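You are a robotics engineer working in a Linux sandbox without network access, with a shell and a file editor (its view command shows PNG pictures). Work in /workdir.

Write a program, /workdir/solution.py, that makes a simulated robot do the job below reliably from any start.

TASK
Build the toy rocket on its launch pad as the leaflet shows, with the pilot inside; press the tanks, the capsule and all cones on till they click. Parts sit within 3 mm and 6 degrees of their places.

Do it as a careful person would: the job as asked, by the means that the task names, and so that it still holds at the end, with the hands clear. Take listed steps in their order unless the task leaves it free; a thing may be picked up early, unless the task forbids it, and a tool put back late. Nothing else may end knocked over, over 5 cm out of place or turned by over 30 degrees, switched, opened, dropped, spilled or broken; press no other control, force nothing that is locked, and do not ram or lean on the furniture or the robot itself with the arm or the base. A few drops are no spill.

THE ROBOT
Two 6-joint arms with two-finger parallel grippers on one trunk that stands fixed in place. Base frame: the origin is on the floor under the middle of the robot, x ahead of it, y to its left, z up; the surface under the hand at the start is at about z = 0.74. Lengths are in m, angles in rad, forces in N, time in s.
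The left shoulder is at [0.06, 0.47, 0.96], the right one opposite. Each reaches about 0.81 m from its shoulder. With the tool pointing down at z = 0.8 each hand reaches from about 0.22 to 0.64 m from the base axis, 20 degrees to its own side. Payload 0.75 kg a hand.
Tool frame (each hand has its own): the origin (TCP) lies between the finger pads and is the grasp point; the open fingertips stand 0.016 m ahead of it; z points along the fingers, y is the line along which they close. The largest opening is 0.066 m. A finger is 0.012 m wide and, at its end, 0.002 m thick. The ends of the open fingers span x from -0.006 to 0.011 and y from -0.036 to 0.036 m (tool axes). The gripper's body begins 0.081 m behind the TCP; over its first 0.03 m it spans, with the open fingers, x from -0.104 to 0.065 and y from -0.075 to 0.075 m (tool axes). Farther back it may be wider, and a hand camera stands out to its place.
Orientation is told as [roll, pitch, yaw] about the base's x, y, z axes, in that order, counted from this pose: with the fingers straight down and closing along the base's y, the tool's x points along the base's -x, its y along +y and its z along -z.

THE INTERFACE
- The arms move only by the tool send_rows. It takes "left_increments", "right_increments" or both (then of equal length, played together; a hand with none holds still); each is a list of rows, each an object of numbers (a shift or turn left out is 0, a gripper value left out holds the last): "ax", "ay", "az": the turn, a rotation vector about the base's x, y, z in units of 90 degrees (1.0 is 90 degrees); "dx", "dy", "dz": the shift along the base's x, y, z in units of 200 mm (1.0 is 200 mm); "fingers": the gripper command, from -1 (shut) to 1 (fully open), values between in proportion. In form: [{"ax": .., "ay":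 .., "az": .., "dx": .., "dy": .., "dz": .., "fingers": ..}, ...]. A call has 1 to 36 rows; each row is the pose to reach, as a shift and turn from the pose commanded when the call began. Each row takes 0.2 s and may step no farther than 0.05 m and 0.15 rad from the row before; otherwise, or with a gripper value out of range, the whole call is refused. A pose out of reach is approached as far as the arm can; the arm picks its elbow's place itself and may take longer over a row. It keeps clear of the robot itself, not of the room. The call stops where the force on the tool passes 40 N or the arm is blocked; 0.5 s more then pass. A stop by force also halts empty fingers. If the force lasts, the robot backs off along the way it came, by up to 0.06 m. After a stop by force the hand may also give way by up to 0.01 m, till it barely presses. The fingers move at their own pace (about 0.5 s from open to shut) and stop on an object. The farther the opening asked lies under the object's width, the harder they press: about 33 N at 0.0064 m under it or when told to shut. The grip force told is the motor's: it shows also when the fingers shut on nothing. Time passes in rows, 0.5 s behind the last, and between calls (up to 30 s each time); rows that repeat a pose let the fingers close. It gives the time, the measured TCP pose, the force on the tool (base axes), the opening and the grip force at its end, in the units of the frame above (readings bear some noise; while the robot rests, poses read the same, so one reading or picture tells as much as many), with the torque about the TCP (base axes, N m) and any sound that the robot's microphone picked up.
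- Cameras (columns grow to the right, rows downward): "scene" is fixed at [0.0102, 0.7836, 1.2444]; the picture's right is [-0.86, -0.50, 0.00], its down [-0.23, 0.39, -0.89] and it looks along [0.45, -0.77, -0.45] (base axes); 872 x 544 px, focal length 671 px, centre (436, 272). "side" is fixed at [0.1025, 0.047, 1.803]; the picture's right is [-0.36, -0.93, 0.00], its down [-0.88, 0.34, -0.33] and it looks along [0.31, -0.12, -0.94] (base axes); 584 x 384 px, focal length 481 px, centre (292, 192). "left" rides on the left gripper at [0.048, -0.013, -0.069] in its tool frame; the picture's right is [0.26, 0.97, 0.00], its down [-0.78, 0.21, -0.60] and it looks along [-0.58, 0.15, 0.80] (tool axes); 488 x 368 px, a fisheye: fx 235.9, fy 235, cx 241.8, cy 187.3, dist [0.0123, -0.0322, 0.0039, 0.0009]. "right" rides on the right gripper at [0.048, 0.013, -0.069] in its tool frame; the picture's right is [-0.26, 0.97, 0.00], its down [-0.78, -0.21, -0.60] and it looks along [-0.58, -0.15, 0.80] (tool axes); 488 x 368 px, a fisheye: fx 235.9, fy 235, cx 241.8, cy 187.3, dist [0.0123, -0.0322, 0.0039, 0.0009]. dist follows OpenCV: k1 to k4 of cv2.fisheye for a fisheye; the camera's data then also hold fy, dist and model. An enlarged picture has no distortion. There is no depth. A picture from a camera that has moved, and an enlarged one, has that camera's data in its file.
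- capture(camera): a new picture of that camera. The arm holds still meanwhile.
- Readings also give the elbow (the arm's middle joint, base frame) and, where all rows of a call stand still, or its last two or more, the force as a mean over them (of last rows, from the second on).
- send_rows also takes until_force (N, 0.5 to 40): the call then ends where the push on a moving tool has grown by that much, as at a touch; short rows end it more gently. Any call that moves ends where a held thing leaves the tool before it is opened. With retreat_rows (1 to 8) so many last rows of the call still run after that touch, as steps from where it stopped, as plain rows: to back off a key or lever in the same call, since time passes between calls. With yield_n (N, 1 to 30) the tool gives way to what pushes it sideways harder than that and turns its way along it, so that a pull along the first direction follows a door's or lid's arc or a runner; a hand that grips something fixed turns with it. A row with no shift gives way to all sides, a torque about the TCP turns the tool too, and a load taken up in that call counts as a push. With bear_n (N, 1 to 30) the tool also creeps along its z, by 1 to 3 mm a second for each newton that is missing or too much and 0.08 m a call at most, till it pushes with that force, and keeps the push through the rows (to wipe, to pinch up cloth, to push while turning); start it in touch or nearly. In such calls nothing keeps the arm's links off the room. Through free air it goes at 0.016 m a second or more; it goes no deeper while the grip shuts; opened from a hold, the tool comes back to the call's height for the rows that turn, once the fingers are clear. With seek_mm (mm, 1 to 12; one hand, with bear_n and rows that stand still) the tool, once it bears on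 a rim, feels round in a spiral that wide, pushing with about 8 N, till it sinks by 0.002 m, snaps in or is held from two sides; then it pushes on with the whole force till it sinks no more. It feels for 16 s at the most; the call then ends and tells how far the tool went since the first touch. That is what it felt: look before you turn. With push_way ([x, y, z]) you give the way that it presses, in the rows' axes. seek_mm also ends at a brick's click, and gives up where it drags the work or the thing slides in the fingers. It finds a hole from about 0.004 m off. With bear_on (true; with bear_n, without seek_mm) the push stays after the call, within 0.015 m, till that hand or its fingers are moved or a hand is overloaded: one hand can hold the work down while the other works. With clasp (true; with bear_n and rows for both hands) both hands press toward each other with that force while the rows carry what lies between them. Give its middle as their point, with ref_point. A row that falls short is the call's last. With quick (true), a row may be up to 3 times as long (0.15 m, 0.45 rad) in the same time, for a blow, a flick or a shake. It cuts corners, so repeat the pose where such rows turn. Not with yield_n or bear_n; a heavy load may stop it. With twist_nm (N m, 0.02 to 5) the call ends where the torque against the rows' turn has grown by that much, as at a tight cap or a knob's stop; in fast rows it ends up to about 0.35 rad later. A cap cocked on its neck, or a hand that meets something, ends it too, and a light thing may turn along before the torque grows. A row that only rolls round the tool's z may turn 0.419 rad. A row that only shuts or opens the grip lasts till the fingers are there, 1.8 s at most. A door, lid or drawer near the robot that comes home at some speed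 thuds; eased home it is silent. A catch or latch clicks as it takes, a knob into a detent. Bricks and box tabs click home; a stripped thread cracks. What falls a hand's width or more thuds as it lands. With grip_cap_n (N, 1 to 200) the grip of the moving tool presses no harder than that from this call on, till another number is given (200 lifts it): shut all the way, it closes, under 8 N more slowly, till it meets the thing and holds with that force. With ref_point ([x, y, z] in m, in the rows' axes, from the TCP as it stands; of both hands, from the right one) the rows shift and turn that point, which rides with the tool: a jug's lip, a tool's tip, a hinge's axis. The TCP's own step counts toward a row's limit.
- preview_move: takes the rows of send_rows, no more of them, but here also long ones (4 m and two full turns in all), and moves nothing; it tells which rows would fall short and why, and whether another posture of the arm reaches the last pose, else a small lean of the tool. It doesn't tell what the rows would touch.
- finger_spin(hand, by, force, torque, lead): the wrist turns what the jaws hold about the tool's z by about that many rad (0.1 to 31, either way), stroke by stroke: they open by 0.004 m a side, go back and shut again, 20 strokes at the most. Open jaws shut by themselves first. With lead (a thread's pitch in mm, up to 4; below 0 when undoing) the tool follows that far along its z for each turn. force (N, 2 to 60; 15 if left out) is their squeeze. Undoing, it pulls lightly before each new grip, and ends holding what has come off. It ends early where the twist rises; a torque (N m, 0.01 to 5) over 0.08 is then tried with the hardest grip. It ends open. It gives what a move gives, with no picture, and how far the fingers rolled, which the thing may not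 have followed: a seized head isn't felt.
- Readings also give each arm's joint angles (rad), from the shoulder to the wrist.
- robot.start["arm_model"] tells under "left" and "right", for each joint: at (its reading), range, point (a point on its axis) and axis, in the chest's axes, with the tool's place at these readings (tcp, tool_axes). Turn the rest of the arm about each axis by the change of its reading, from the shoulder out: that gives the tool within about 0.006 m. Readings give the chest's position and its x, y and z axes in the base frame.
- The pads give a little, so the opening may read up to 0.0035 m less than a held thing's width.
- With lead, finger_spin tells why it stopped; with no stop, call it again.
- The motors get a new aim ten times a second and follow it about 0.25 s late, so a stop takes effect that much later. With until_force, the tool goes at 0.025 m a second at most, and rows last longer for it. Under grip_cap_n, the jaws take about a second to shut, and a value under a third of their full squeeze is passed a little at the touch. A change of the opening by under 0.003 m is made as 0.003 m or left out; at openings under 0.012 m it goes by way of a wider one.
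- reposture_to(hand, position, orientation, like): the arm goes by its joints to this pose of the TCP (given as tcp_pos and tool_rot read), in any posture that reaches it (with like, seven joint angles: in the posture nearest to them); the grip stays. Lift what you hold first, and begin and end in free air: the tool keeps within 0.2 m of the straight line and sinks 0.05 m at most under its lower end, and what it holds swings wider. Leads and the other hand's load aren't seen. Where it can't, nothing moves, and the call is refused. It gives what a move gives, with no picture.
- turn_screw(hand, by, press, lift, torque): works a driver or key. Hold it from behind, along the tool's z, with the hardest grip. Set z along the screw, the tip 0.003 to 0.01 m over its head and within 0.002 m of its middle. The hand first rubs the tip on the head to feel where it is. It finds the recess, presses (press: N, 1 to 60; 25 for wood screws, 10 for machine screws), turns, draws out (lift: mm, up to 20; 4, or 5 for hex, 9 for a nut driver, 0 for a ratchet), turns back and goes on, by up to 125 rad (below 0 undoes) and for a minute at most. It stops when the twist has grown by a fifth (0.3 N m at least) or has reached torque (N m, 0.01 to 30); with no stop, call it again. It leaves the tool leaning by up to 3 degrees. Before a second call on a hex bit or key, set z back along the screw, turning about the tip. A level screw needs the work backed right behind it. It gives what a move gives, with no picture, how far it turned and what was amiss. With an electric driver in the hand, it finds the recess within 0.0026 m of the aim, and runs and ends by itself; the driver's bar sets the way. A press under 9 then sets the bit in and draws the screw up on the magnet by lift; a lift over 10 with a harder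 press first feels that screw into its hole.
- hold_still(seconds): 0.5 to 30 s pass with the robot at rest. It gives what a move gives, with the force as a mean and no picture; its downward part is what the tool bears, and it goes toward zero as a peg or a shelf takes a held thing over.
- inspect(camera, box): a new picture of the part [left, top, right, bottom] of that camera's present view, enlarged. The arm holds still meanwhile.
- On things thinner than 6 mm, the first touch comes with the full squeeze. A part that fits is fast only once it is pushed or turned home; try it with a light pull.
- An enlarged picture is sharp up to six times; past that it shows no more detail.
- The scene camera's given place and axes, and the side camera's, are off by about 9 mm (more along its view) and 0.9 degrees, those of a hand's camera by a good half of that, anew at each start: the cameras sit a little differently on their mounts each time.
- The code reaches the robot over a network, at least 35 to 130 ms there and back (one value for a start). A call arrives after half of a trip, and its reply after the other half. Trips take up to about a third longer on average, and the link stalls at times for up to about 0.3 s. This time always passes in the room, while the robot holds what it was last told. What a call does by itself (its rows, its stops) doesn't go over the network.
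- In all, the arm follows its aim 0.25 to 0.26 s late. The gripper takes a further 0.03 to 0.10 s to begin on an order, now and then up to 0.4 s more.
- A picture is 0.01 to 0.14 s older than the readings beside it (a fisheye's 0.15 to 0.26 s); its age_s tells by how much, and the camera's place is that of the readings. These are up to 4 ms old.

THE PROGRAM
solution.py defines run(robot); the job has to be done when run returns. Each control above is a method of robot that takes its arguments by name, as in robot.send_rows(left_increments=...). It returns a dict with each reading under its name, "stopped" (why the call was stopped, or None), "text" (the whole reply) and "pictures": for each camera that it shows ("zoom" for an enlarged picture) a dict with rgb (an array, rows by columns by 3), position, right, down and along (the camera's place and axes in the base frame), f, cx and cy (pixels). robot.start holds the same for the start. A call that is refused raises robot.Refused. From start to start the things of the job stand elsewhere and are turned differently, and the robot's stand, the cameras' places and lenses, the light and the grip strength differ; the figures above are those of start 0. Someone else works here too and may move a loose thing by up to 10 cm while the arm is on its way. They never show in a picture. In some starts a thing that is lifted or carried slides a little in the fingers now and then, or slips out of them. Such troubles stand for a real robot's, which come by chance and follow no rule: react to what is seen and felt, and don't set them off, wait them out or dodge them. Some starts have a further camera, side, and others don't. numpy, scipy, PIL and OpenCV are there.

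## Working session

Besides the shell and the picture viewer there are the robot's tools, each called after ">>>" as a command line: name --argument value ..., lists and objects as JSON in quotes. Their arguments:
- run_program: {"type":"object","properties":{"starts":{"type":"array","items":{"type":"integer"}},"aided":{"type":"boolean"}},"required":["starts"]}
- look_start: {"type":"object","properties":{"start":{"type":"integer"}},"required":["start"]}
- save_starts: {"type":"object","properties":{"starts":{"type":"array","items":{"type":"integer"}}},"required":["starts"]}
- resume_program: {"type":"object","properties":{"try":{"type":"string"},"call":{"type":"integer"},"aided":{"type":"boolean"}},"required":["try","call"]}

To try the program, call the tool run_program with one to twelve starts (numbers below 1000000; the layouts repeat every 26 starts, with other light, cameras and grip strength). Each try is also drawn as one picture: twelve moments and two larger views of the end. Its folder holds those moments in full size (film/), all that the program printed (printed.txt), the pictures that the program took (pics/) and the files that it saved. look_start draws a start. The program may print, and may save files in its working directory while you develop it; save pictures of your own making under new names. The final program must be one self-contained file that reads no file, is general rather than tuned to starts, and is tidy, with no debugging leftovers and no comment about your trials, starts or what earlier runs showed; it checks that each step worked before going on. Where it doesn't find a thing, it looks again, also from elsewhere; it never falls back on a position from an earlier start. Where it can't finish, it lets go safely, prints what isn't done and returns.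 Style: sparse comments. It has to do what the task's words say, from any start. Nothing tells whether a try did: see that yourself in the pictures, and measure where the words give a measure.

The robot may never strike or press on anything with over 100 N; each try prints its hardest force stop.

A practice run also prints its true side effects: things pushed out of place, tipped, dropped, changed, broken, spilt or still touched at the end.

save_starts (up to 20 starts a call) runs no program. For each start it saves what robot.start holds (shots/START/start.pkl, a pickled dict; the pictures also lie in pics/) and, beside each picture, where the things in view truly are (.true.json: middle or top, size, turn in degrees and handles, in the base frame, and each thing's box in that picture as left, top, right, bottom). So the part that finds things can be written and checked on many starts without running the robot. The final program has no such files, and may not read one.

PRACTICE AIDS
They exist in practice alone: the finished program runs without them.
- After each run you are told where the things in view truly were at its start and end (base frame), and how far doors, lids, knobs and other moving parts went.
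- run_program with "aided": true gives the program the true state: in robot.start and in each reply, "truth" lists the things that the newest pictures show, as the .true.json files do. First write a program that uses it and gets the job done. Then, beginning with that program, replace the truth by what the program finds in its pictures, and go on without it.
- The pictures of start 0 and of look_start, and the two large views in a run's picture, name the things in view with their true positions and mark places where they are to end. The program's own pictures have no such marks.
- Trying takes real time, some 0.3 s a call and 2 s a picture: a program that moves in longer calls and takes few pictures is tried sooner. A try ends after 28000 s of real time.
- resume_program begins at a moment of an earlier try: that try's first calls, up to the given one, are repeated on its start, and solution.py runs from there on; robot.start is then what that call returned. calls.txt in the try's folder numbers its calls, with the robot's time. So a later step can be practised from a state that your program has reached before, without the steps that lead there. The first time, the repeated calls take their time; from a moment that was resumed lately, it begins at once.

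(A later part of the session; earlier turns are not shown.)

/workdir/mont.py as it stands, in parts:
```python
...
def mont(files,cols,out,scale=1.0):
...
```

>>> run_program --starts '[4,5,6,9,11,12,14,16,18,20,22,25]'

```text
start 4: the program ran to its end; ended at 1101 s after 600 calls; force stops 0; side effects: none; picture: runs/041_start4/film.png
truly, at the start (base frame, m): launch pad middle [0.478, 0.012, 0.768], turned -79.0 degrees; engine bell middle [0.367, 0.378, 0.756], turned -96.0 degrees; tail section middle [0.359, 0.29, 0.773], turned -96.0 degrees; rocket fin middle [0.363, -0.244, 0.777], turned -88.0 degrees; rocket fin middle [0.368, -0.364, 0.777], turned -88.0 degrees; rocket fin middle [0.415, -0.242, 0.777], turned -88.0 degrees; rocket fin middle [0.42, -0.362, 0.777], turned -88.0 degrees; side booster middle [0.541, -0.198, 0.805], turned -88.0 degrees; side booster middle [0.549, -0.398, 0.805], turned -88.0 degrees; booster yoke middle [0.503, -0.3, 0.763], turned -88.0 degrees; toy pilot middle [0.542, 0.259, 0.762], turned -174.0 degrees; fuel tank middle [0.35, 0.202, 0.774], turned -96.0 degrees; booster cone middle [0.314, -0.318, 0.758], turned 13.0 degrees; booster cone middle [0.437, -0.436, 0.761], turned 74.0 degrees; oxygen tank middle [0.486, 0.363, 0.767], turned 161.0 degrees; adapter cone middle [0.442, 0.282, 0.761], turned -96.0 degrees
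truly, at the end (base frame, m): launch pad middle [0.377, -0.006, 0.768], turned 146.0 degrees; engine bell middle [0.376, -0.006, 0.766], turned -21.0 degrees; tail section middle [0.377, -0.006, 0.803], turned 146.0 degrees; rocket fin middle [0.369, 0.031, 0.788], turned 101.0 degrees; rocket fin middle [0.339, -0.014, 0.788], turned -169.0 degrees; rocket fin middle [0.384, -0.043, 0.788], turned -79.0 degrees; rocket fin middle [0.414, 0.002, 0.788], turned 11.0 degrees; side booster middle [0.342, 0.017, 0.815], turned -16.0 degrees; side booster middle [0.411, -0.029, 0.815], turned -2.0 degrees; booster yoke middle [0.376, -0.006, 0.863], turned -34.0 degrees; toy pilot middle [0.377, -0.006, 0.948], turned -169.0 degrees; fuel tank middle [0.377, -0.006, 0.848], turned -144.0 degrees; booster cone middle [0.342, 0.017, 0.881], turned 16.0 degrees; booster cone middle [0.411, -0.029, 0.881], turned 11.0 degrees; oxygen tank middle [0.377, -0.006, 0.887], turned -173.0 degrees; adapter cone middle [0.377, -0.006, 0.913], turned -85.0 degrees
17 built; 2 troubles; ALL DONE

start 5: the program ran to its end; ended at 1438 s after 771 calls; force stops 0; side effects: rocket cone0 is still touched; picture: runs/041_start5/film.png
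truly, at the start (base frame, m): launch pad middle [0.619, 0.086, 0.768], turned -101.0 degrees; engine bell middle [0.632, 0.504, 0.755], turned 160.0 degrees; tail section middle [0.468, 0.365, 0.773], turned -90.0 degrees; rocket fin middle [0.465, -0.144, 0.777], turned -90.0 degrees; rocket fin middle [0.465, -0.264, 0.777], turned -90.0 degrees; rocket fin middle [0.517, -0.145, 0.777], turned -90.0 degrees; rocket fin middle [0.517, -0.265, 0.777], turned -90.0 degrees; side booster middle [0.646, -0.107, 0.805], turned -90.0 degrees; side booster middle [0.645, -0.307, 0.805], turned -90.0 degrees; booster yoke middle [0.603, -0.206, 0.763], turned -90.0 degrees; toy pilot middle [0.631, 0.374, 0.762], turned -16.0 degrees; fuel tank middle [0.468, 0.277, 0.774], turned -90.0 degrees; booster cone middle [0.429, -0.362, 0.755], turned 36.0 degrees; booster cone middle [0.533, -0.35, 0.759], turned -86.0 degrees; oxygen tank middle [0.461, 0.509, 0.766], turned 122.0 degrees; adapter cone middle [0.552, 0.365, 0.761], turned -90.0 degrees
truly, at the end (base frame, m): launch pad middle [0.431, 0.045, 0.768], turned 115.0 degrees; engine bell middle [0.431, 0.045, 0.766], turned -152.0 degrees; tail section middle [0.431, 0.045, 0.803], turned 115.0 degrees; rocket fin middle [0.444, 0.081, 0.788], turned 70.0 degrees; rocket fin middle [0.395, 0.058, 0.788], turned 160.0 degrees; rocket fin middle [0.467, 0.033, 0.788], turned -20.0 degrees; rocket fin middle [0.418, 0.009, 0.788], turned -110.0 degrees; side booster middle [0.414, 0.082, 0.815], turned -75.0 degrees; side booster middle [0.449, 0.008, 0.815], turned -52.0 degrees; booster yoke middle [0.431, 0.045, 0.863], turned -65.0 degrees; toy pilot middle [0.631, 0.374, 0.762], turned -16.0 degrees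; fuel tank middle [0.431, 0.045, 0.848], turned -153.0 degrees; booster cone middle [0.333, 0.036, 0.901], turned 41.0 degrees; booster cone middle [0.449, 0.008, 0.881], turned 73.0 degrees; oxygen tank middle [0.461, 0.509, 0.766], turned 122.0 degrees; adapter cone middle [0.552, 0.365, 0.761], turned -90.0 degrees
11 built; 11 troubles; /workdir/src/h_job.py", line 657, in persist
    raise Trouble(last)
vis.Trouble: the fingers did not close on the cone

start 6: the program ran to its end; ended at 1029 s after 575 calls; force stops 0; side effects: none; picture: runs/041_start6/film.png
truly, at the start (base frame, m): launch pad middle [0.556, 0.002, 0.768], turned -111.0 degrees; engine bell middle [0.6, 0.367, 0.756], turned 103.0 degrees; tail section middle [0.399, 0.321, 0.773], turned 170.0 degrees; rocket fin middle [0.406, -0.25, 0.777], turned -88.0 degrees; rocket fin middle [0.411, -0.37, 0.777], turned -88.0 degrees; rocket fin middle [0.458, -0.248, 0.777], turned -88.0 degrees; rocket fin middle [0.463, -0.368, 0.777], turned -88.0 degrees; side booster middle [0.584, -0.204, 0.805], turned -88.0 degrees; side booster middle [0.593, -0.404, 0.805], turned -88.0 degrees; booster yoke middle [0.546, -0.306, 0.763], turned -88.0 degrees; toy pilot middle [0.58, 0.286, 0.762], turned 129.0 degrees; fuel tank middle [0.418, 0.177, 0.774], turned -90.0 degrees; booster cone middle [0.518, -0.207, 0.761], turned -88.0 degrees; booster cone middle [0.502, -0.44, 0.761], turned -159.0 degrees; oxygen tank middle [0.462, 0.413, 0.765], turned 70.0 degrees; adapter cone middle [0.518, 0.32, 0.761], turned -74.0 degrees
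truly, at the end (base frame, m): launch pad middle [0.38, -0.012, 0.768], turned 149.0 degrees; engine bell middle [0.379, -0.012, 0.766], turned -107.0 degrees; tail section middle [0.38, -0.012, 0.803], turned 59.0 degrees; rocket fin middle [0.37, 0.025, 0.788], turned 104.0 degrees; rocket fin middle [0.343, -0.022, 0.788], turned -166.0 degrees; rocket fin middle [0.417, -0.003, 0.788], turned 14.0 degrees; rocket fin middle [0.389, -0.049, 0.788], turned -76.0 degrees; side booster middle [0.345, 0.01, 0.815], turned -57.0 degrees; side booster middle [0.415, -0.033, 0.815], turned 17.0 degrees; booster yoke middle [0.38, -0.012, 0.863], turned -31.0 degrees; toy pilot middle [0.38, -0.012, 0.948], turned 129.0 degrees; fuel tank middle [0.38, -0.012, 0.848], turned -136.0 degrees; booster cone middle [0.415, -0.033, 0.881], turned -73.0 degrees; booster cone middle [0.345, 0.01, 0.881], turned -98.0 degrees; oxygen tank middle [0.38, -0.012, 0.887], turned -35.0 degrees; adapter cone middle [0.38, -0.012, 0.913], turned -29.0 degrees
17 built; 0 troubles; ALL DONE

start 9: the program ran to its end; ended at 783 s after 478 calls; force stops 0; side effects: none; picture: runs/041_start9/film.png
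truly, at the start (base frame, m): launch pad middle [0.545, -0.036, 0.768], turned -103.0 degrees; engine bell middle [0.61, 0.412, 0.754], turned 67.0 degrees; tail section middle [0.434, 0.235, 0.773], turned -78.0 degrees; rocket fin middle [0.432, -0.256, 0.777], turned -85.0 degrees; rocket fin middle [0.442, -0.376, 0.777], turned -85.0 degrees; rocket fin middle [0.484, -0.252, 0.777], turned -85.0 degrees; rocket fin middle [0.494, -0.372, 0.777], turned -85.0 degrees; side booster middle [0.609, -0.203, 0.805], turned -85.0 degrees; side booster middle [0.625, -0.403, 0.805], turned -85.0 degrees; booster yoke middle [0.575, -0.307, 0.763], turned -85.0 degrees; toy pilot middle [0.615, 0.307, 0.762], turned -84.0 degrees; fuel tank middle [0.452, 0.149, 0.774], turned -78.0 degrees; booster cone middle [0.543, -0.209, 0.761], turned -85.0 degrees; booster cone middle [0.548, -0.393, 0.761], turned 162.0 degrees; oxygen tank middle [0.363, 0.301, 0.766], turned -80.0 degrees; adapter cone middle [0.516, 0.253, 0.761], turned -78.0 degrees
truly, at the end (base frame, m): launch pad middle [0.368, -0.027, 0.768], turned 146.0 degrees; engine bell middle [0.368, -0.027, 0.766], turned 127.0 degrees; tail section middle [0.368, -0.028, 0.803], turned 146.0 degrees; rocket fin middle [0.36, 0.01, 0.788], turned 101.0 degrees; rocket fin middle [0.33, -0.035, 0.788], turned -169.0 degrees; rocket fin middle [0.405, -0.021, 0.788], turned 11.0 degrees; rocket fin middle [0.375, -0.065, 0.788], turned -79.0 degrees; side booster middle [0.402, -0.051, 0.815], turned -57.0 degrees; side booster middle [0.72, -0.637, 0.751], turned -90.0 degrees; booster yoke middle [0.578, -0.306, 0.763], turned -85.0 degrees; toy pilot middle [0.615, 0.307, 0.762], turned -84.0 degrees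; fuel tank middle [0.368, -0.028, 0.848], turned -66.0 degrees; booster cone middle [0.545, -0.209, 0.761], turned -85.0 degrees; booster cone middle [0.552, -0.393, 0.761], turned 163.0 degrees; oxygen tank middle [0.363, 0.301, 0.766], turned -80.0 degrees; adapter cone middle [0.516, 0.253, 0.761], turned -78.0 degrees
8 built; 10 troubles; File "/workdir/src/h_job.py", line 657, in persist
    raise Trouble(last)
vis.Trouble: the booster is not where it was

start 11: the program ran to its end; ended at 1325 s after 707 calls; force stops 0; side effects: none; picture: runs/041_start11/film.png
truly, at the start (base frame, m): launch pad middle [0.369, -0.041, 0.768], turned -108.0 degrees; engine bell middle [0.519, 0.317, 0.756], turned -115.0 degrees; tail section middle [0.318, 0.215, 0.773], turned -90.0 degrees; rocket fin middle [0.321, -0.324, 0.777], turned -99.0 degrees; rocket fin middle [0.302, -0.442, 0.777], turned -99.0 degrees; rocket fin middle [0.372, -0.332, 0.777], turned -99.0 degrees; rocket fin middle [0.353, -0.45, 0.777], turned -99.0 degrees; side booster middle [0.505, -0.314, 0.805], turned -99.0 degrees; side booster middle [0.473, -0.512, 0.805], turned -99.0 degrees; booster yoke middle [0.447, -0.406, 0.763], turned -99.0 degrees; toy pilot middle [0.465, 0.237, 0.762], turned -111.0 degrees; fuel tank middle [0.318, 0.127, 0.774], turned -90.0 degrees; booster cone middle [0.27, -0.49, 0.761], turned 137.0 degrees; booster cone middle [0.345, -0.507, 0.761], turned 126.0 degrees; oxygen tank middle [0.426, 0.361, 0.765], turned 169.0 degrees; adapter cone middle [0.402, 0.215, 0.761], turned -90.0 degrees
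truly, at the end (base frame, m): launch pad middle [0.378, -0.006, 0.768], turned 145.0 degrees; engine bell middle [0.379, -0.006, 0.766], turned -45.0 degrees; tail section middle [0.378, -0.006, 0.803], turned -35.0 degrees; rocket fin middle [0.372, 0.032, 0.788], turned 100.0 degrees; rocket fin middle [0.341, -0.013, 0.788], turned -170.0 degrees; rocket fin middle [0.416, 0.001, 0.788], turned 10.0 degrees; rocket fin middle [0.385, -0.044, 0.788], turned -80.0 degrees; side booster middle [0.411, -0.03, 0.815], turned -13.0 degrees; side booster middle [0.345, 0.018, 0.815], turned -40.0 degrees; booster yoke middle [0.378, -0.006, 0.863], turned -35.0 degrees; toy pilot middle [0.379, -0.007, 0.948], turned -180.0 degrees; fuel tank middle [0.378, -0.006, 0.848], turned -48.0 degrees; booster cone middle [0.345, 0.018, 0.881], turned 149.0 degrees; booster cone middle [0.411, -0.03, 0.881], turned -148.0 degrees; oxygen tank middle [0.378, -0.006, 0.887], turned 63.0 degrees; adapter cone middle [0.378, -0.006, 0.913], turned 161.0 degrees
17 built; 4 troubles; ALL DONE

start 12: the program ran to its end; ended at 1219 s after 680 calls; force stops 0; side effects: none; picture: runs/041_start12/film.png
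truly, at the start (base frame, m): launch pad middle [0.581, -0.002, 0.768], turned -69.0 degrees; engine bell middle [0.468, 0.403, 0.756], turned -90.0 degrees; tail section middle [0.468, 0.315, 0.773], turned -90.0 degrees; rocket fin middle [0.478, -0.192, 0.777], turned -91.0 degrees; rocket fin middle [0.476, -0.312, 0.777], turned -91.0 degrees; rocket fin middle [0.53, -0.193, 0.777], turned -91.0 degrees; rocket fin middle [0.528, -0.313, 0.777], turned -91.0 degrees; side booster middle [0.659, -0.156, 0.805], turned -91.0 degrees; side booster middle [0.655, -0.356, 0.805], turned -91.0 degrees; booster yoke middle [0.615, -0.256, 0.763], turned -91.0 degrees; toy pilot middle [0.578, 0.225, 0.762], turned 71.0 degrees; fuel tank middle [0.468, 0.227, 0.774], turned -90.0 degrees; booster cone middle [0.438, -0.408, 0.755], turned 80.0 degrees; booster cone middle [0.426, -0.333, 0.759], turned 167.0 degrees; oxygen tank middle [0.658, 0.448, 0.767], turned -81.0 degrees; adapter cone middle [0.552, 0.315, 0.761], turned -90.0 degrees
truly, at the end (base frame, m): launch pad middle [0.428, -0.034, 0.768], turned 138.0 degrees; engine bell middle [0.428, -0.034, 0.766], turned 89.0 degrees; tail section middle [0.428, -0.035, 0.803], turned 138.0 degrees; rocket fin middle [0.466, -0.033, 0.788], turned 3.0 degrees; rocket fin middle [0.43, -0.073, 0.788], turned -87.0 degrees; rocket fin middle [0.389, -0.037, 0.788], turned -177.0 degrees; rocket fin middle [0.426, 0.003, 0.788], turned 93.0 degrees; side booster middle [0.397, -0.007, 0.815], turned -106.0 degrees; side booster middle [0.458, -0.061, 0.815], turned -62.0 degrees; booster yoke middle [0.427, -0.034, 0.863], turned -42.0 degrees; toy pilot middle [0.427, -0.034, 0.948], turned 0.0 degrees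; fuel tank middle [0.428, -0.035, 0.848], turned -71.0 degrees; booster cone middle [0.397, -0.007, 0.881], turned -101.0 degrees; booster cone middle [0.458, -0.061, 0.881], turned -69.0 degrees; oxygen tank middle [0.428, -0.035, 0.887], turned -168.0 degrees; adapter cone middle [0.428, -0.035, 0.913], turned -71.0 degrees
17 built; 3 troubles; ALL DONE

start 14: the program ran to its end; ended at 1178 s after 630 calls; force stops 0; side effects: none; picture: runs/041_start14/film.png
truly, at the start (base frame, m): launch pad middle [0.575, -0.039, 0.768], turned -77.0 degrees; engine bell middle [0.682, 0.401, 0.754], turned -10.0 degrees; tail section middle [0.482, 0.305, 0.773], turned -180.0 degrees; rocket fin middle [0.48, -0.225, 0.777], turned -101.0 degrees; rocket fin middle [0.458, -0.343, 0.777], turned -101.0 degrees; rocket fin middle [0.531, -0.235, 0.777], turned -101.0 degrees; rocket fin middle [0.509, -0.353, 0.777], turned -101.0 degrees; side booster middle [0.664, -0.221, 0.805], turned -101.0 degrees; side booster middle [0.627, -0.418, 0.805], turned -101.0 degrees; booster yoke middle [0.604, -0.312, 0.763], turned -101.0 degrees; toy pilot middle [0.663, 0.173, 0.762], turned 1.0 degrees; fuel tank middle [0.471, 0.18, 0.774], turned -91.0 degrees; booster cone middle [0.445, -0.416, 0.761], turned -96.0 degrees; booster cone middle [0.415, -0.288, 0.758], turned -119.0 degrees; oxygen tank middle [0.521, 0.388, 0.767], turned -18.0 degrees; adapter cone middle [0.556, 0.267, 0.761], turned -91.0 degrees
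truly, at the end (base frame, m): launch pad middle [0.43, -0.02, 0.768], turned 142.0 degrees; engine bell middle [0.43, -0.019, 0.766], turned 77.0 degrees; tail section middle [0.429, -0.02, 0.803], turned 52.0 degrees; rocket fin middle [0.467, -0.015, 0.788], turned 7.0 degrees; rocket fin middle [0.392, -0.024, 0.788], turned -173.0 degrees; rocket fin middle [0.425, 0.018, 0.788], turned 97.0 degrees; rocket fin middle [0.434, -0.058, 0.788], turned -83.0 degrees; side booster middle [0.398, 0.006, 0.815], turned -95.0 degrees; side booster middle [0.462, -0.045, 0.815], turned -48.0 degrees; booster yoke middle [0.43, -0.02, 0.863], turned -39.0 degrees; toy pilot middle [0.43, -0.019, 0.948], turned -24.0 degrees; fuel tank middle [0.429, -0.02, 0.848], turned -143.0 degrees; booster cone middle [0.462, -0.045, 0.881], turned -74.0 degrees; booster cone middle [0.398, 0.006, 0.881], turned 110.0 degrees; oxygen tank middle [0.429, -0.02, 0.887], turned 4.0 degrees; adapter cone middle [0.429, -0.02, 0.913], turned -79.0 degrees
17 built; 3 troubles; ALL DONE

start 16: the program ran to its end; ended at 1491 s after 769 calls; force stops 0; side effects: none; picture: runs/041_start16/film.png
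truly, at the start (base frame, m): launch pad middle [0.534, -0.004, 0.768], turned -97.0 degrees; engine bell middle [0.371, 0.379, 0.755], turned -114.0 degrees; tail section middle [0.426, 0.26, 0.773], turned -89.0 degrees; rocket fin middle [0.427, -0.25, 0.777], turned -92.0 degrees; rocket fin middle [0.423, -0.37, 0.777], turned -92.0 degrees; rocket fin middle [0.479, -0.252, 0.777], turned -92.0 degrees; rocket fin middle [0.475, -0.372, 0.777], turned -92.0 degrees; side booster middle [0.608, -0.219, 0.805], turned -92.0 degrees; side booster middle [0.601, -0.418, 0.805], turned -92.0 degrees; booster yoke middle [0.563, -0.317, 0.763], turned -92.0 degrees; toy pilot middle [0.567, 0.171, 0.762], turned 153.0 degrees; fuel tank middle [0.427, 0.172, 0.774], turned -89.0 degrees; booster cone middle [0.542, -0.216, 0.761], turned -92.0 degrees; booster cone middle [0.457, -0.461, 0.758], turned -105.0 degrees; oxygen tank middle [0.599, 0.379, 0.767], turned 136.0 degrees; adapter cone middle [0.51, 0.261, 0.761], turned -89.0 degrees
truly, at the end (base frame, m): launch pad middle [0.384, -0.03, 0.768], turned 155.0 degrees; engine bell middle [0.384, -0.031, 0.766], turned 118.0 degrees; tail section middle [0.383, -0.03, 0.803], turned 154.0 degrees; rocket fin middle [0.419, -0.018, 0.788], turned 19.0 degrees; rocket fin middle [0.396, -0.066, 0.788], turned -71.0 degrees; rocket fin middle [0.371, 0.006, 0.788], turned 109.0 degrees; rocket fin middle [0.348, -0.043, 0.788], turned -161.0 degrees; side booster middle [0.347, -0.013, 0.815], turned -132.0 degrees; side booster middle [0.421, -0.048, 0.815], turned -103.0 degrees; booster yoke middle [0.384, -0.03, 0.863], turned -26.0 degrees; toy pilot middle [0.384, -0.031, 0.948], turned -93.0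 degrees; fuel tank middle [0.383, -0.03, 0.848], turned -145.0 degrees; booster cone middle [0.421, -0.048, 0.881], turned -118.0 degrees; booster cone middle [0.347, -0.013, 0.881], turned 0.0 degrees; oxygen tank middle [0.383, -0.03, 0.887], turned 80.0 degrees; adapter cone middle [0.383, -0.03, 0.913], turned -70.0 degrees
17 built; 8 troubles; ALL DONE

start 18: the program ran to its end; ended at 1270 s after 681 calls; force stops 0; side effects: none; picture: runs/041_start18/film.png
truly, at the start (base frame, m): launch pad middle [0.54, 0.047, 0.768], turned -57.0 degrees; engine bell middle [0.422, 0.408, 0.756], turned 3.0 degrees; tail section middle [0.453, 0.306, 0.773], turned -90.0 degrees; rocket fin middle [0.483, -0.173, 0.777], turned -106.0 degrees; rocket fin middle [0.45, -0.288, 0.777], turned -106.0 degrees; rocket fin middle [0.533, -0.187, 0.777], turned -106.0 degrees; rocket fin middle [0.5, -0.302, 0.777], turned -106.0 degrees; side booster middle [0.667, -0.185, 0.805], turned -106.0 degrees; side booster middle [0.612, -0.377, 0.805], turned -106.0 degrees; booster yoke middle [0.599, -0.27, 0.763], turned -106.0 degrees; toy pilot middle [0.578, 0.215, 0.762], turned 137.0 degrees; fuel tank middle [0.452, 0.218, 0.774], turned -90.0 degrees; booster cone middle [0.603, -0.167, 0.761], turned -106.0 degrees; booster cone middle [0.469, -0.359, 0.761], turned 34.0 degrees; oxygen tank middle [0.5, 0.386, 0.767], turned -149.0 degrees; adapter cone middle [0.537, 0.306, 0.761], turned -90.0 degrees
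truly, at the end (base frame, m): launch pad middle [0.427, 0.004, 0.768], turned 116.0 degrees; engine bell middle [0.427, 0.004, 0.766], turned -175.0 degrees; tail section middle [0.427, 0.004, 0.803], turned 116.0 degrees; rocket fin middle [0.415, -0.032, 0.788], turned -109.0 degrees; rocket fin middle [0.463, -0.008, 0.788], turned -19.0 degrees; rocket fin middle [0.439, 0.04, 0.788], turned 71.0 degrees; rocket fin middle [0.391, 0.016, 0.788], turned 161.0 degrees; side booster middle [0.409, 0.041, 0.815], turned -139.0 degrees; side booster middle [0.446, -0.033, 0.815], turned -49.0 degrees; booster yoke middle [0.427, 0.004, 0.863], turned -64.0 degrees; toy pilot middle [0.427, 0.004, 0.948], turned 153.0 degrees; fuel tank middle [0.427, 0.004, 0.848], turned -153.0 degrees; booster cone middle [0.446, -0.033, 0.881], turned -63.0 degrees; booster cone middle [0.409, 0.041, 0.881], turned 29.0 degrees; oxygen tank middle [0.427, 0.004, 0.887], turned 118.0 degrees; adapter cone middle [0.427, 0.004, 0.913], turned -78.0 degrees
17 built; 4 troubles; ALL DONE

start 20: the program ran to its end; ended at 839 s after 462 calls; force stops 0; side effects: rocket yoke is still touched; picture: runs/041_start20/film.png
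truly, at the start (base frame, m): launch pad middle [0.506, -0.044, 0.768], turned -126.0 degrees; engine bell middle [0.477, 0.386, 0.756], turned 4.0 degrees; tail section middle [0.424, 0.272, 0.773], turned -99.0 degrees; rocket fin middle [0.421, -0.291, 0.777], turned -86.0 degrees; rocket fin middle [0.43, -0.411, 0.777], turned -86.0 degrees; rocket fin middle [0.473, -0.287, 0.777], turned -86.0 degrees; rocket fin middle [0.482, -0.407, 0.777], turned -86.0 degrees; side booster middle [0.598, -0.239, 0.805], turned -86.0 degrees; side booster middle [0.613, -0.439, 0.805], turned -86.0 degrees; booster yoke middle [0.563, -0.342, 0.763], turned -86.0 degrees; toy pilot middle [0.484, 0.315, 0.762], turned 77.0 degrees; fuel tank middle [0.41, 0.185, 0.774], turned -99.0 degrees; booster cone middle [0.367, -0.277, 0.758], turned -12.0 degrees; booster cone middle [0.52, -0.461, 0.761], turned 12.0 degrees; oxygen tank middle [0.634, 0.355, 0.767], turned 10.0 degrees; adapter cone middle [0.507, 0.259, 0.761], turned -99.0 degrees
truly, at the end (base frame, m): launch pad middle [0.389, -0.02, 0.768], turned -32.0 degrees; engine bell middle [0.39, -0.02, 0.766], turned -160.0 degrees; tail section middle [0.39, -0.02, 0.803], turned 148.0 degrees; rocket fin middle [0.427, -0.011, 0.788], turned 13.0 degrees; rocket fin middle [0.352, -0.029, 0.788], turned -167.0 degrees; rocket fin middle [0.381, 0.018, 0.788], turned 103.0 degrees; rocket fin middle [0.398, -0.057, 0.788], turned -77.0 degrees; side booster middle [0.424, -0.041, 0.815], turned -103.0 degrees; side booster middle [0.354, 0.002, 0.815], turned 33.0 degrees; booster yoke middle [0.246, -0.008, 0.981], turned 20.0 degrees; toy pilot middle [0.484, 0.315, 0.762], turned 77.0 degrees; fuel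 tank middle [0.39, -0.02, 0.848], turned -71.0 degrees; booster cone middle [0.371, -0.278, 0.758], turned -14.0 degrees; booster cone middle [0.525, -0.461, 0.761], turned 12.0 degrees; oxygen tank middle [0.634, 0.355, 0.767], turned 10.0 degrees; adapter cone middle [0.507, 0.258, 0.761], turned -99.0 degrees
9 built; 8 troubles;  File "/workdir/src/h_job.py", line 657, in persist
    raise Trouble(last)
vis.Trouble: the launch pad is not in sight

start 22: the program ran to its end; ended at 1523 s after 718 calls; force stops 0; side effects: none; picture: runs/041_start22/film.png
truly, at the start (base frame, m): launch pad middle [0.545, -0.049, 0.768], turned -111.0 degrees; engine bell middle [0.608, 0.411, 0.754], turned 74.0 degrees; tail section middle [0.474, 0.311, 0.773], turned 100.0 degrees; rocket fin middle [0.46, -0.257, 0.777], turned -89.0 degrees; rocket fin middle [0.461, -0.377, 0.777], turned -89.0 degrees; rocket fin middle [0.512, -0.257, 0.777], turned -89.0 degrees; rocket fin middle [0.513, -0.377, 0.777], turned -89.0 degrees; side booster middle [0.639, -0.217, 0.805], turned -89.0 degrees; side booster middle [0.641, -0.417, 0.805], turned -89.0 degrees; booster yoke middle [0.598, -0.317, 0.763], turned -89.0 degrees; toy pilot middle [0.635, 0.31, 0.762], turned -91.0 degrees; fuel tank middle [0.466, 0.182, 0.774], turned -91.0 degrees; booster cone middle [0.573, -0.218, 0.761], turned -89.0 degrees; booster cone middle [0.437, -0.433, 0.761], turned -157.0 degrees; oxygen tank middle [0.69, 0.347, 0.766], turned 78.0 degrees; adapter cone middle [0.565, 0.307, 0.761], turned 41.0 degrees
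truly, at the end (base frame, m): launch pad middle [0.42, -0.029, 0.768], turned 143.0 degrees; engine bell middle [0.42, -0.029, 0.766], turned 176.0 degrees; tail section middle [0.419, -0.029, 0.803], turned -37.0 degrees; rocket fin middle [0.381, -0.034, 0.788], turned -172.0 degrees; rocket fin middle [0.457, -0.023, 0.788], turned 8.0 degrees; rocket fin middle [0.414, 0.009, 0.788], turned 98.0 degrees; rocket fin middle [0.425, -0.067, 0.788], turned -82.0 degrees; side booster middle [0.387, -0.004, 0.815], turned -96.0 degrees; side booster middle [0.452, -0.053, 0.815], turned -82.0 degrees; booster yoke middle [0.419, -0.029, 0.863], turned -37.0 degrees; toy pilot middle [0.419, -0.03, 0.948], turned -97.0 degrees; fuel tank middle [0.419, -0.029, 0.848], turned -157.0 degrees; booster cone middle [0.452, -0.053, 0.881], turned -112.0 degrees; booster cone middle [0.387, -0.004, 0.881], turned 135.0 degrees; oxygen tank middle [0.419, -0.029, 0.887], turned 58.0 degrees; adapter cone middle [0.419, -0.029, 0.913], turned 49.0 degrees
17 built; 8 troubles; ALL DONE

start 25: the program ran to its end; ended at 779 s after 459 calls; force stops 0; side effects: none; picture: runs/041_start25/film.png
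truly, at the start (base frame, m): launch pad middle [0.573, 0.097, 0.768], turned -53.0 degrees; engine bell middle [0.454, 0.5, 0.756], turned 158.0 degrees; tail section middle [0.486, 0.415, 0.773], turned -98.0 degrees; rocket fin middle [0.465, -0.112, 0.777], turned -88.0 degrees; rocket fin middle [0.469, -0.232, 0.777], turned -88.0 degrees; rocket fin middle [0.517, -0.11, 0.777], turned -88.0 degrees; rocket fin middle [0.521, -0.23, 0.777], turned -88.0 degrees; side booster middle [0.644, -0.068, 0.805], turned -88.0 degrees; side booster middle [0.65, -0.268, 0.805], turned -88.0 degrees; booster yoke middle [0.605, -0.169, 0.763], turned -88.0 degrees; toy pilot middle [0.626, 0.437, 0.762], turned 154.0 degrees; fuel tank middle [0.474, 0.328, 0.774], turned -98.0 degrees; booster cone middle [0.626, -0.315, 0.758], turned -4.0 degrees; booster cone middle [0.467, -0.306, 0.761], turned -176.0 degrees; oxygen tank middle [0.604, 0.549, 0.765], turned -167.0 degrees; adapter cone middle [0.569, 0.404, 0.761], turned -98.0 degrees
truly, at the end (base frame, m): launch pad middle [0.411, 0.072, 0.768], turned 112.0 degrees; engine bell middle [0.411, 0.071, 0.766], turned -164.0 degrees; tail section middle [0.411, 0.072, 0.803], turned -68.0 degrees; rocket fin middle [0.425, 0.108, 0.788], turned 67.0 degrees; rocket fin middle [0.376, 0.087, 0.788], turned 157.0 degrees; rocket fin middle [0.446, 0.058, 0.788], turned -23.0 degrees; rocket fin middle [0.397, 0.037, 0.788], turned -113.0 degrees; side booster middle [0.427, 0.034, 0.815], turned -16.0 degrees; side booster middle [0.735, -0.282, 0.756], turned -101.0 degrees; booster yoke middle [0.606, -0.169, 0.763], turned -88.0 degrees; toy pilot middle [0.626, 0.437, 0.762], turned 154.0 degrees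; fuel tank middle [0.411, 0.072, 0.848], turned -149.0 degrees; booster cone middle [0.627, -0.315, 0.758], turned -6.0 degrees; booster cone middle [0.468, -0.306, 0.761], turned -176.0 degrees; oxygen tank middle [0.604, 0.549, 0.765], turned -167.0 degrees; adapter cone middle [0.569, 0.404, 0.761], turned -97.0 degrees
8 built; 10 troubles; rkdir/src/h_job.py", line 657, in persist
    raise Trouble(last)
vis.Trouble: the fingers do not get round the booster
```

```bash
cd /workdir; cp dev/solution_037.py solution.py; for s in 4 5 9 11 12 14 16 18 20 22 25; do echo "## $s"; grep -E "DROPPED|HOLD|Trouble:|^==" runs/041_start$s/log.txt | grep -v "on purpose" | awk '/^==/{last=$2" "$4; next} {if(last!="")print "  @"last; last=""; print}' | sed -E 's/ +/ /g' | cut -c1-110 | uniq -c; done
```

```text
## 4
      1  @cone 402
      1 Trouble: the cone is not where it was.
      1  @pilot 553
      1 DROPPED ['nose', 'here', 0.25] [0.5081 0.2128 0.7438] [0.5027 0.2143 0.8251]
## 5
      1  @pad 56
      1 DROPPED ['bell', 'here', 0.2] [0.6281 0.5054 0.7433] [0.621 0.5116 0.8087]
      1  @yoke 399
      1 DROPPED ['cone', 'here', 0.35] [ 0.4269 -0.3587 0.7413] [ 0.4273 -0.362 0.8288]
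      1 Trouble: the cone lies otherwise than it seemed.
      1  @cone 449
      1  HOLD [0. 0. 0.011]
      1 Trouble: the fingers did not close on the cone.
      1  HOLD [0. 0. 0.011]
      1 Trouble: the fingers did not close on the cone.
      1  HOLD [0. 0. 0.011]
      1 Trouble: the fingers did not close on the cone.
      1  HOLD [0. 0. 0.011]
      1 Trouble: the fingers did not close on the cone.
      1  HOLD [0. 0. 0.011]
      1 Trouble: the fingers did not close on the cone.
      1  HOLD [0. 0. 0.011]
      1 Trouble: the fingers did not close on the cone.
      1  HOLD [0. 0. 0.011]
      1 Trouble: the fingers did not close on the cone.
      1  HOLD [0. 0. 0.011]
      1 Trouble: the fingers did not close on the cone.
      1 vis.Trouble: the fingers did not close on the cone
## 9
      1  @pad 47
      1 DROPPED ['bell', 'here', 0.2] [0.609 0.417 0.7441] [0.5962 0.4121 0.822 ]
      1  @fuel 277
      1 DROPPED ['booster', 'here', 0.2] [ 0.6379 -0.3964 0.747 ] [ 0.6312 -0.3993 0.8106]
      1  @booster 327
      1  HOLD [0. 0. 0.055]
      1 Trouble: the fingers do not get round the booster.
      1  HOLD [0. 0. 0.055]
      1 Trouble: the fingers do not get round the booster.
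      1  HOLD [0. 0. 0.055]
      1 Trouble: the fingers do not get round the booster.
      1  HOLD [0. 0. 0.055]
      1 Trouble: the fingers do not get round the booster.
      1  HOLD [0. 0. 0.055]
      1 Trouble: the fingers do not get round the booster.
      1  HOLD [0. 0. 0.055]
      1 Trouble: the fingers do not get round the booster.
      1  HOLD [0. 0. 0.055]
      1 Trouble: the fingers did not close on the booster.
      1  HOLD [0. 0. 0.055]
      1 Trouble: the booster is not where it was.
      1 vis.Trouble: the booster is not where it was
## 11
      1  @pad 47
      1 DROPPED ['bell', 'here', 0.2] [0.5182 0.3196 0.7445] [0.5228 0.3206 0.8304]
      1  @bell 100
      1 DROPPED ['tail', 'here', 0.15] [0.3226 0.2118 0.7461] [0.3243 0.2162 0.8357]
      1  @yoke 426
      1 DROPPED ['cone', 'here', 0.35] [ 0.358 -0.5105 0.7431] [ 0.3645 -0.508 0.8365]
      1  @pilot 650
      1 DROPPED ['nose', 'here', 0.25] [0.519 0.1834 0.7449] [0.5171 0.181 0.8286]
## 12
      1  @booster 349
      1 DROPPED ['yoke', 'here', 0.2] [ 0.6241 -0.2554 0.7594] [ 0.6149 -0.2616 0.8278]
      1  HOLD [0. 0. 0.004]
      1  @yoke 419
      1 DROPPED ['cone', 'here', 0.35] [ 0.4442 -0.406 0.741 ] [ 0.4482 -0.4034 0.8289]
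      1  @cone 471
      1  HOLD [0. 0. 0.011]
      1  @adapter 588
      1 DROPPED ['capsule', 'here', 0.2] [0.6313 0.3105 0.7456] [0.621 0.3184 0.8151]
## 14
      1  @booster 334
      1 DROPPED ['yoke', 'here', 0.2] [ 0.608 -0.3082 0.762 ] [ 0.6068 -0.3064 0.8435]
      1  @oxygen 472
      1 DROPPED ['adapter', 'here', 0.2] [0.5574 0.2684 0.7454] [0.5561 0.2674 0.8277]
      1  @capsule 559
      1 DROPPED ['pilot', 'here', 0.35] [0.6636 0.1747 0.7424] [0.6547 0.1782 0.8011]
## 16
      1  @pad 45
      1 DROPPED ['bell', 'here', 0.2] [0.373 0.3773 0.7474] [0.3715 0.3735 0.8383]
      1  @booster 366
      1 DROPPED ['yoke', 'here', 0.2] [ 0.5617 -0.3201 0.7615] [ 0.559 -0.316 0.8418]
      1  @cone 472
      1 DROPPED ['oxygen', 'here', 0.2] [0.6006 0.3757 0.7465] [0.5959 0.3815 0.815 ]
      1  @capsule 608
      1 DROPPED ['pilot', 'here', 0.35] [0.5677 0.1659 0.745 ] [0.5558 0.1765 0.8182]
      1  HOLD [0. 0. 0.007]
      1 Trouble: the pilot is not where it was.
      1  HOLD [0. 0. 0.007]
      1 Trouble: the pilot is not where it was.
      1  HOLD [0. 0. 0.007]
      1 Trouble: the pilot lies otherwise than it seemed.
      1  HOLD [0. 0. 0.007]
      1  @pilot 719
      1 DROPPED ['nose', 'here', 0.25] [0.602 0.2561 0.7454] [0.5915 0.2643 0.8184]
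## 18
      1  @bell 81
      1 DROPPED ['tail', 'here', 0.15] [0.4475 0.3097 0.7471] [0.447 0.305 0.8354]
      1  @yoke 401
      1 DROPPED ['cone', 'here', 0.35] [ 0.4705 -0.3565 0.7465] [ 0.4729 -0.3558 0.8351]
      1  @capsule 567
      1 DROPPED ['pilot', 'here', 0.35] [0.5758 0.2176 0.7451] [0.567 0.2145 0.8151]
      1  HOLD [0. 0. 0.007]
      1 Trouble: the pilot lies otherwise than it seemed.
      1  HOLD [0. 0. 0.007]
## 20
      1  @booster 339
      1 DROPPED ['yoke', 'here', 0.2] [ 0.5584 -0.3515 0.758 ] [ 0.5535 -0.3531 0.8347]
      1 Trouble: the yoke and the rocket do not show as they should.
      6 Trouble: the launch pad is not in sight.
      1 vis.Trouble: the launch pad is not in sight
## 22
      1  @pad 58
      1 Trouble: the bell is not where it was.
      1  @fuel 300
      1 DROPPED ['booster', 'here', 0.2] [ 0.6441 -0.4157 0.7464] [ 0.6427 -0.4181 0.8089]
      1  @capsule 546
      1 DROPPED ['pilot', 'here', 0.35] [0.6382 0.3149 0.7431] [0.6333 0.3199 0.8148]
      1  HOLD [0. 0. 0.007]
      1 Trouble: the pilot is not where it was.
      1  HOLD [0. 0. 0.007]
      1 Trouble: the pilot is not where it was.
      1  HOLD [0. 0. 0.007]
      1 Trouble: the pilot is not where it was.
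      1  HOLD [0. 0. 0.007]
      1 Trouble: the pilot is not where it was.
      1  HOLD [0. 0. 0.007]
      1 Trouble: the pilot is not where it was.
      1  HOLD [0. 0. 0.007]
## 25
      1  @explored 37
      1 Trouble: the pad is not where it was.
      1  @fuel 309
      1 DROPPED ['booster', 'here', 0.2] [ 0.664 -0.2574 0.7486] [ 0.677 -0.2575 0.8124]
      1  @booster 359
      1  HOLD [0. 0. 0.055]
      1 Trouble: the fingers do not get round the booster.
      1  HOLD [0. 0. 0.055]
      1 Trouble: the fingers do not get round the booster.
      1  HOLD [0. 0. 0.055]
      1 Trouble: the fingers do not get round the booster.
      1  HOLD [0. 0. 0.055]
      1 Trouble: the fingers do not get round the booster.
      1  HOLD [0. 0. 0.055]
      1 Trouble: the fingers do not get round the booster.
      1  HOLD [0. 0. 0.055]
      1 Trouble: the fingers do not get round the booster.
      1  HOLD [0. 0. 0.055]
      1 Trouble: the fingers do not get round the booster.
      1  HOLD [0. 0. 0.055]
      1 Trouble: the fingers do not get round the booster.
      1 vis.Trouble: the fingers do not get round the booster
```

```bash
cd /workdir; awk '/DROPPED/{p=1} p' runs/041_start20/log.txt | cut -c1-150 | head -70; ls runs/041_start20/ov/*.jpg | tail -32 | xargs -n1 basename | tr '\n' ' '; ls runs/041_start20/pics/*.png | tail -40 | xargs -n1 basename | tr '\n' ' '
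```

```text
DROPPED ['yoke', 'here', 0.2] [ 0.5584 -0.3515  0.758 ] [ 0.5535 -0.3531  0.8347]
Trouble: dropped on purpose.
     fallen [(0.74, array([ 0.552, -0.351,  0.763]), 0), (0.43, array([ 0.222, -0.228,  0.763]), 0), (0.29, array([ 0.219, -0.294,  0.763]), 0), (0.37
     sight yoke 0.77 [ 1.  -2.3  0.   0.2 -1.8 -0.2]
     sight yoke 0.75 [ 0.4  0.3  0.6  0.2 -0.7  0.1]
     miss [-0.5  1.5  0.9] False
     width 50.8 of 52
       0.40 0.47 [ 4.5 -2.9 28.1  0.8  1.  -1. ] [0.8 1.5 3.2]
       0.39 0.41 [-1.1  2.2 22.4  0.1  0.  -0. ] [0.3 0.7 2.4]
       0.40 0.42 [ 0.1 -0.2 21.5 -0.   0.2  0.5] [ 1.1 -0.2  2. ]
     enter
       0.39 0.40 [-0.8 -0.7 15.4 -0.9  1.1  0.3] [ 1.   4.5 11.2]
     wiggle
       0.40 0.39 [-0.1 -1.1 15.5 -0.5  1.3  1.1] [ 1.1  3.1 10.7]
     wiggle
       0.40 0.37 [-0.6 -1.1 14.8 -0.4  1.3  0.3] [ 0.4  2.  10.1]
       0.40 0.42 [-2.3 -4.7 32.6  1.3 -0.7  1.1] [0.1 1.2 2.5]
       0.40 0.41 [-0.8 -0.4 21.7 -0.  -0.4  0.2] [-0.1  0.9  2.5]
       0.39 0.42 [-0.6  0.5 21.9 -0.2  0.1 -0.6] [2.3 1.1 3. ]
       0.39 0.41 [ 0.2  0.6 18.8  0.2 -0.2 -0.2] [-0.7 -0.4  1.6]
     enter
       0.39 0.43 [-1.  -1.  15.1 -0.7  0.3 -0.1] [0.6 2.  7.7]
     wiggle
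       0.37 0.37 [-0.9 -0.5 15.1 -0.1  0.4 -0.2] [-2.7 -5.1  7.2]
     wiggle
       0.37 0.36 [-0.6 -0.  15.4  0.1  0.8 -0.1] [-2.9 -3.7  6.4]
       0.39 0.42 [-0.2 -1.5 33.  -0.1 -0.4  1.2] [0.5 0.8 1.2]
       0.38 0.41 [ 0.5  0.4 19.9  0.2  0.3 -0.8] [0.4 0.6 2.4]
       0.38 0.42 [-0.8 -1.4 21.5 -0.2 -0.3 -0. ] [0.9 1.6 3.1]
       0.38 0.42 [ 0.9 -0.5 21.5  0.1 -0.1 -0. ] [1.2 1.4 3.1]
       0.38 0.39 [ 0.6  0.8 22.   0.2  0.3 -0.3] [-0.2  1.3  2.4]
     enter
       0.38 0.40 [-1.3 -0.9 14.9 -0.8  0.6 -0.3] [-0.3  0.3  7.6]
     wiggle
       0.38 0.34 [-0.4  0.3 15.2 -0.4  1.1  0.1] [-0.3 -1.3  8.5]
Trouble: the yoke and the rocket do not show as they should.
Trouble: the launch pad is not in sight.
Trouble: the launch pad is not in sight.
     pad found 0.07 [ -2. -60.  14.  -2.   1.  56.]
Trouble: the launch pad is not in sight.
     pad found 0.07 [ -3. -58.  18.  -2.  -2. -77.]
Trouble: the launch pad is not in sight.
Trouble: the launch pad is not in sight.
Trouble: the launch pad is not in sight.
Traceback (most recent call last):
  File "solution.py", line 39, in run
    job.persist(job.add,kind,s); save(job,kind.name)
    ~~~~~~~~~~~^^^^^^^^^^^^^^^^
  File "/workdir/src/h_job.py", line 657, in persist
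    raise Trouble(last)
vis.Trouble: the launch pad is not in sight

0328.jpg 0331.jpg 0334.jpg 0339.jpg 0341.jpg 0343.jpg 0345.jpg 0361.jpg 0363.jpg 0365.jpg 0369.jpg 0371.jpg 0373.jpg 0376.jpg 0378.jpg 0380.jpg 0383.jpg 0385.jpg 0387.jpg 0389.jpg 0392.jpg 0394.jpg 0396.jpg 0399.jpg 0401.jpg 0403.jpg 0405.jpg 0407.jpg 0410.jpg 0412.jpg 0437.jpg 0446.jpg 411_zoom.png 413_zoom.png 415_zoom.png 418_zoom.png 420_zoom.png 423_zoom.png 426_zoom.png 428_zoom.png 430_zoom.png 432_zoom.png 435_zoom.png 437_zoom.png 440_zoom.png 443_zoom.png 445_zoom.png 447_zoom.png 449_zoom.png 451_zoom.png 454_zoom.png 456_zoom.png 461_right.png 463_right.png 465_right.png 469_right.png 471_right.png 473_right.png 477_right.png 479_right.png 481_right.png 482_zoom.png 486_right.png 488_right.png 490_right.png 491_zoom.png 495_right.png 498_right.png 500_right.png 504_right.png 506_right.png 508_right.png 
```

```bash
cd /workdir; python - <<'E'
from mont import mont
import cv2
R='runs/041_start20/'
fs=[R+'ov/0363.jpg',R+'ov/0369.jpg',R+'ov/0373.jpg',R+'ov/0376.jpg',R+'ov/0412.jpg',R+'pics/461_right.png',R+'pics/463_right.png',R+'pics/465_right.png']
ims=[cv2.imread(f) for f in fs]; ims=[cv2.resize(i,None,fx=480/max(i.shape[:2]),fy=480/max(i.shape[:2]),interpolation=cv2.INTER_AREA) for i in ims]
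mont(ims,4,'v/a.png',1)
E
grep -n -A8 '"yoke"' src/c_models.py | head -20
```

```text
55:    "yoke": Shape(Plate(yoke_outline(), 0, 6, BLACK)),
56-    "cone": ogive(13, 30.1, 1.5),
57-    "oxygen": Shape(Lathe([(0, 0, WHITE), (26, 0, WHITE), (26, 12, BLUE), (26, 20, WHITE), (26, 32, WHITE),
58-                           *stud(11, 32, 42, WHITE)])),
59-    "adapter": Shape(Lathe([(0, 0, BLACK), (26, 0, BLACK), (26, 11, BLACK), (19, 20, BLACK),
60-                            *stud(11, 20, 30, BLACK)])),
61-    "capsule": Shape(Lathe([(0, 0, BLUE), (19, 0, BLUE), (19, 14.8, WHITE), (19, 20.8, BLUE), (19, 26, BLUE),
62-                            (11, 26, BLUE), (11, 33.3, BLUE), (10.3, 34, BLUE), (9, 34, BLUE), (9, 13, BLUE),
63-                            (0, 13, BLUE)])),
```

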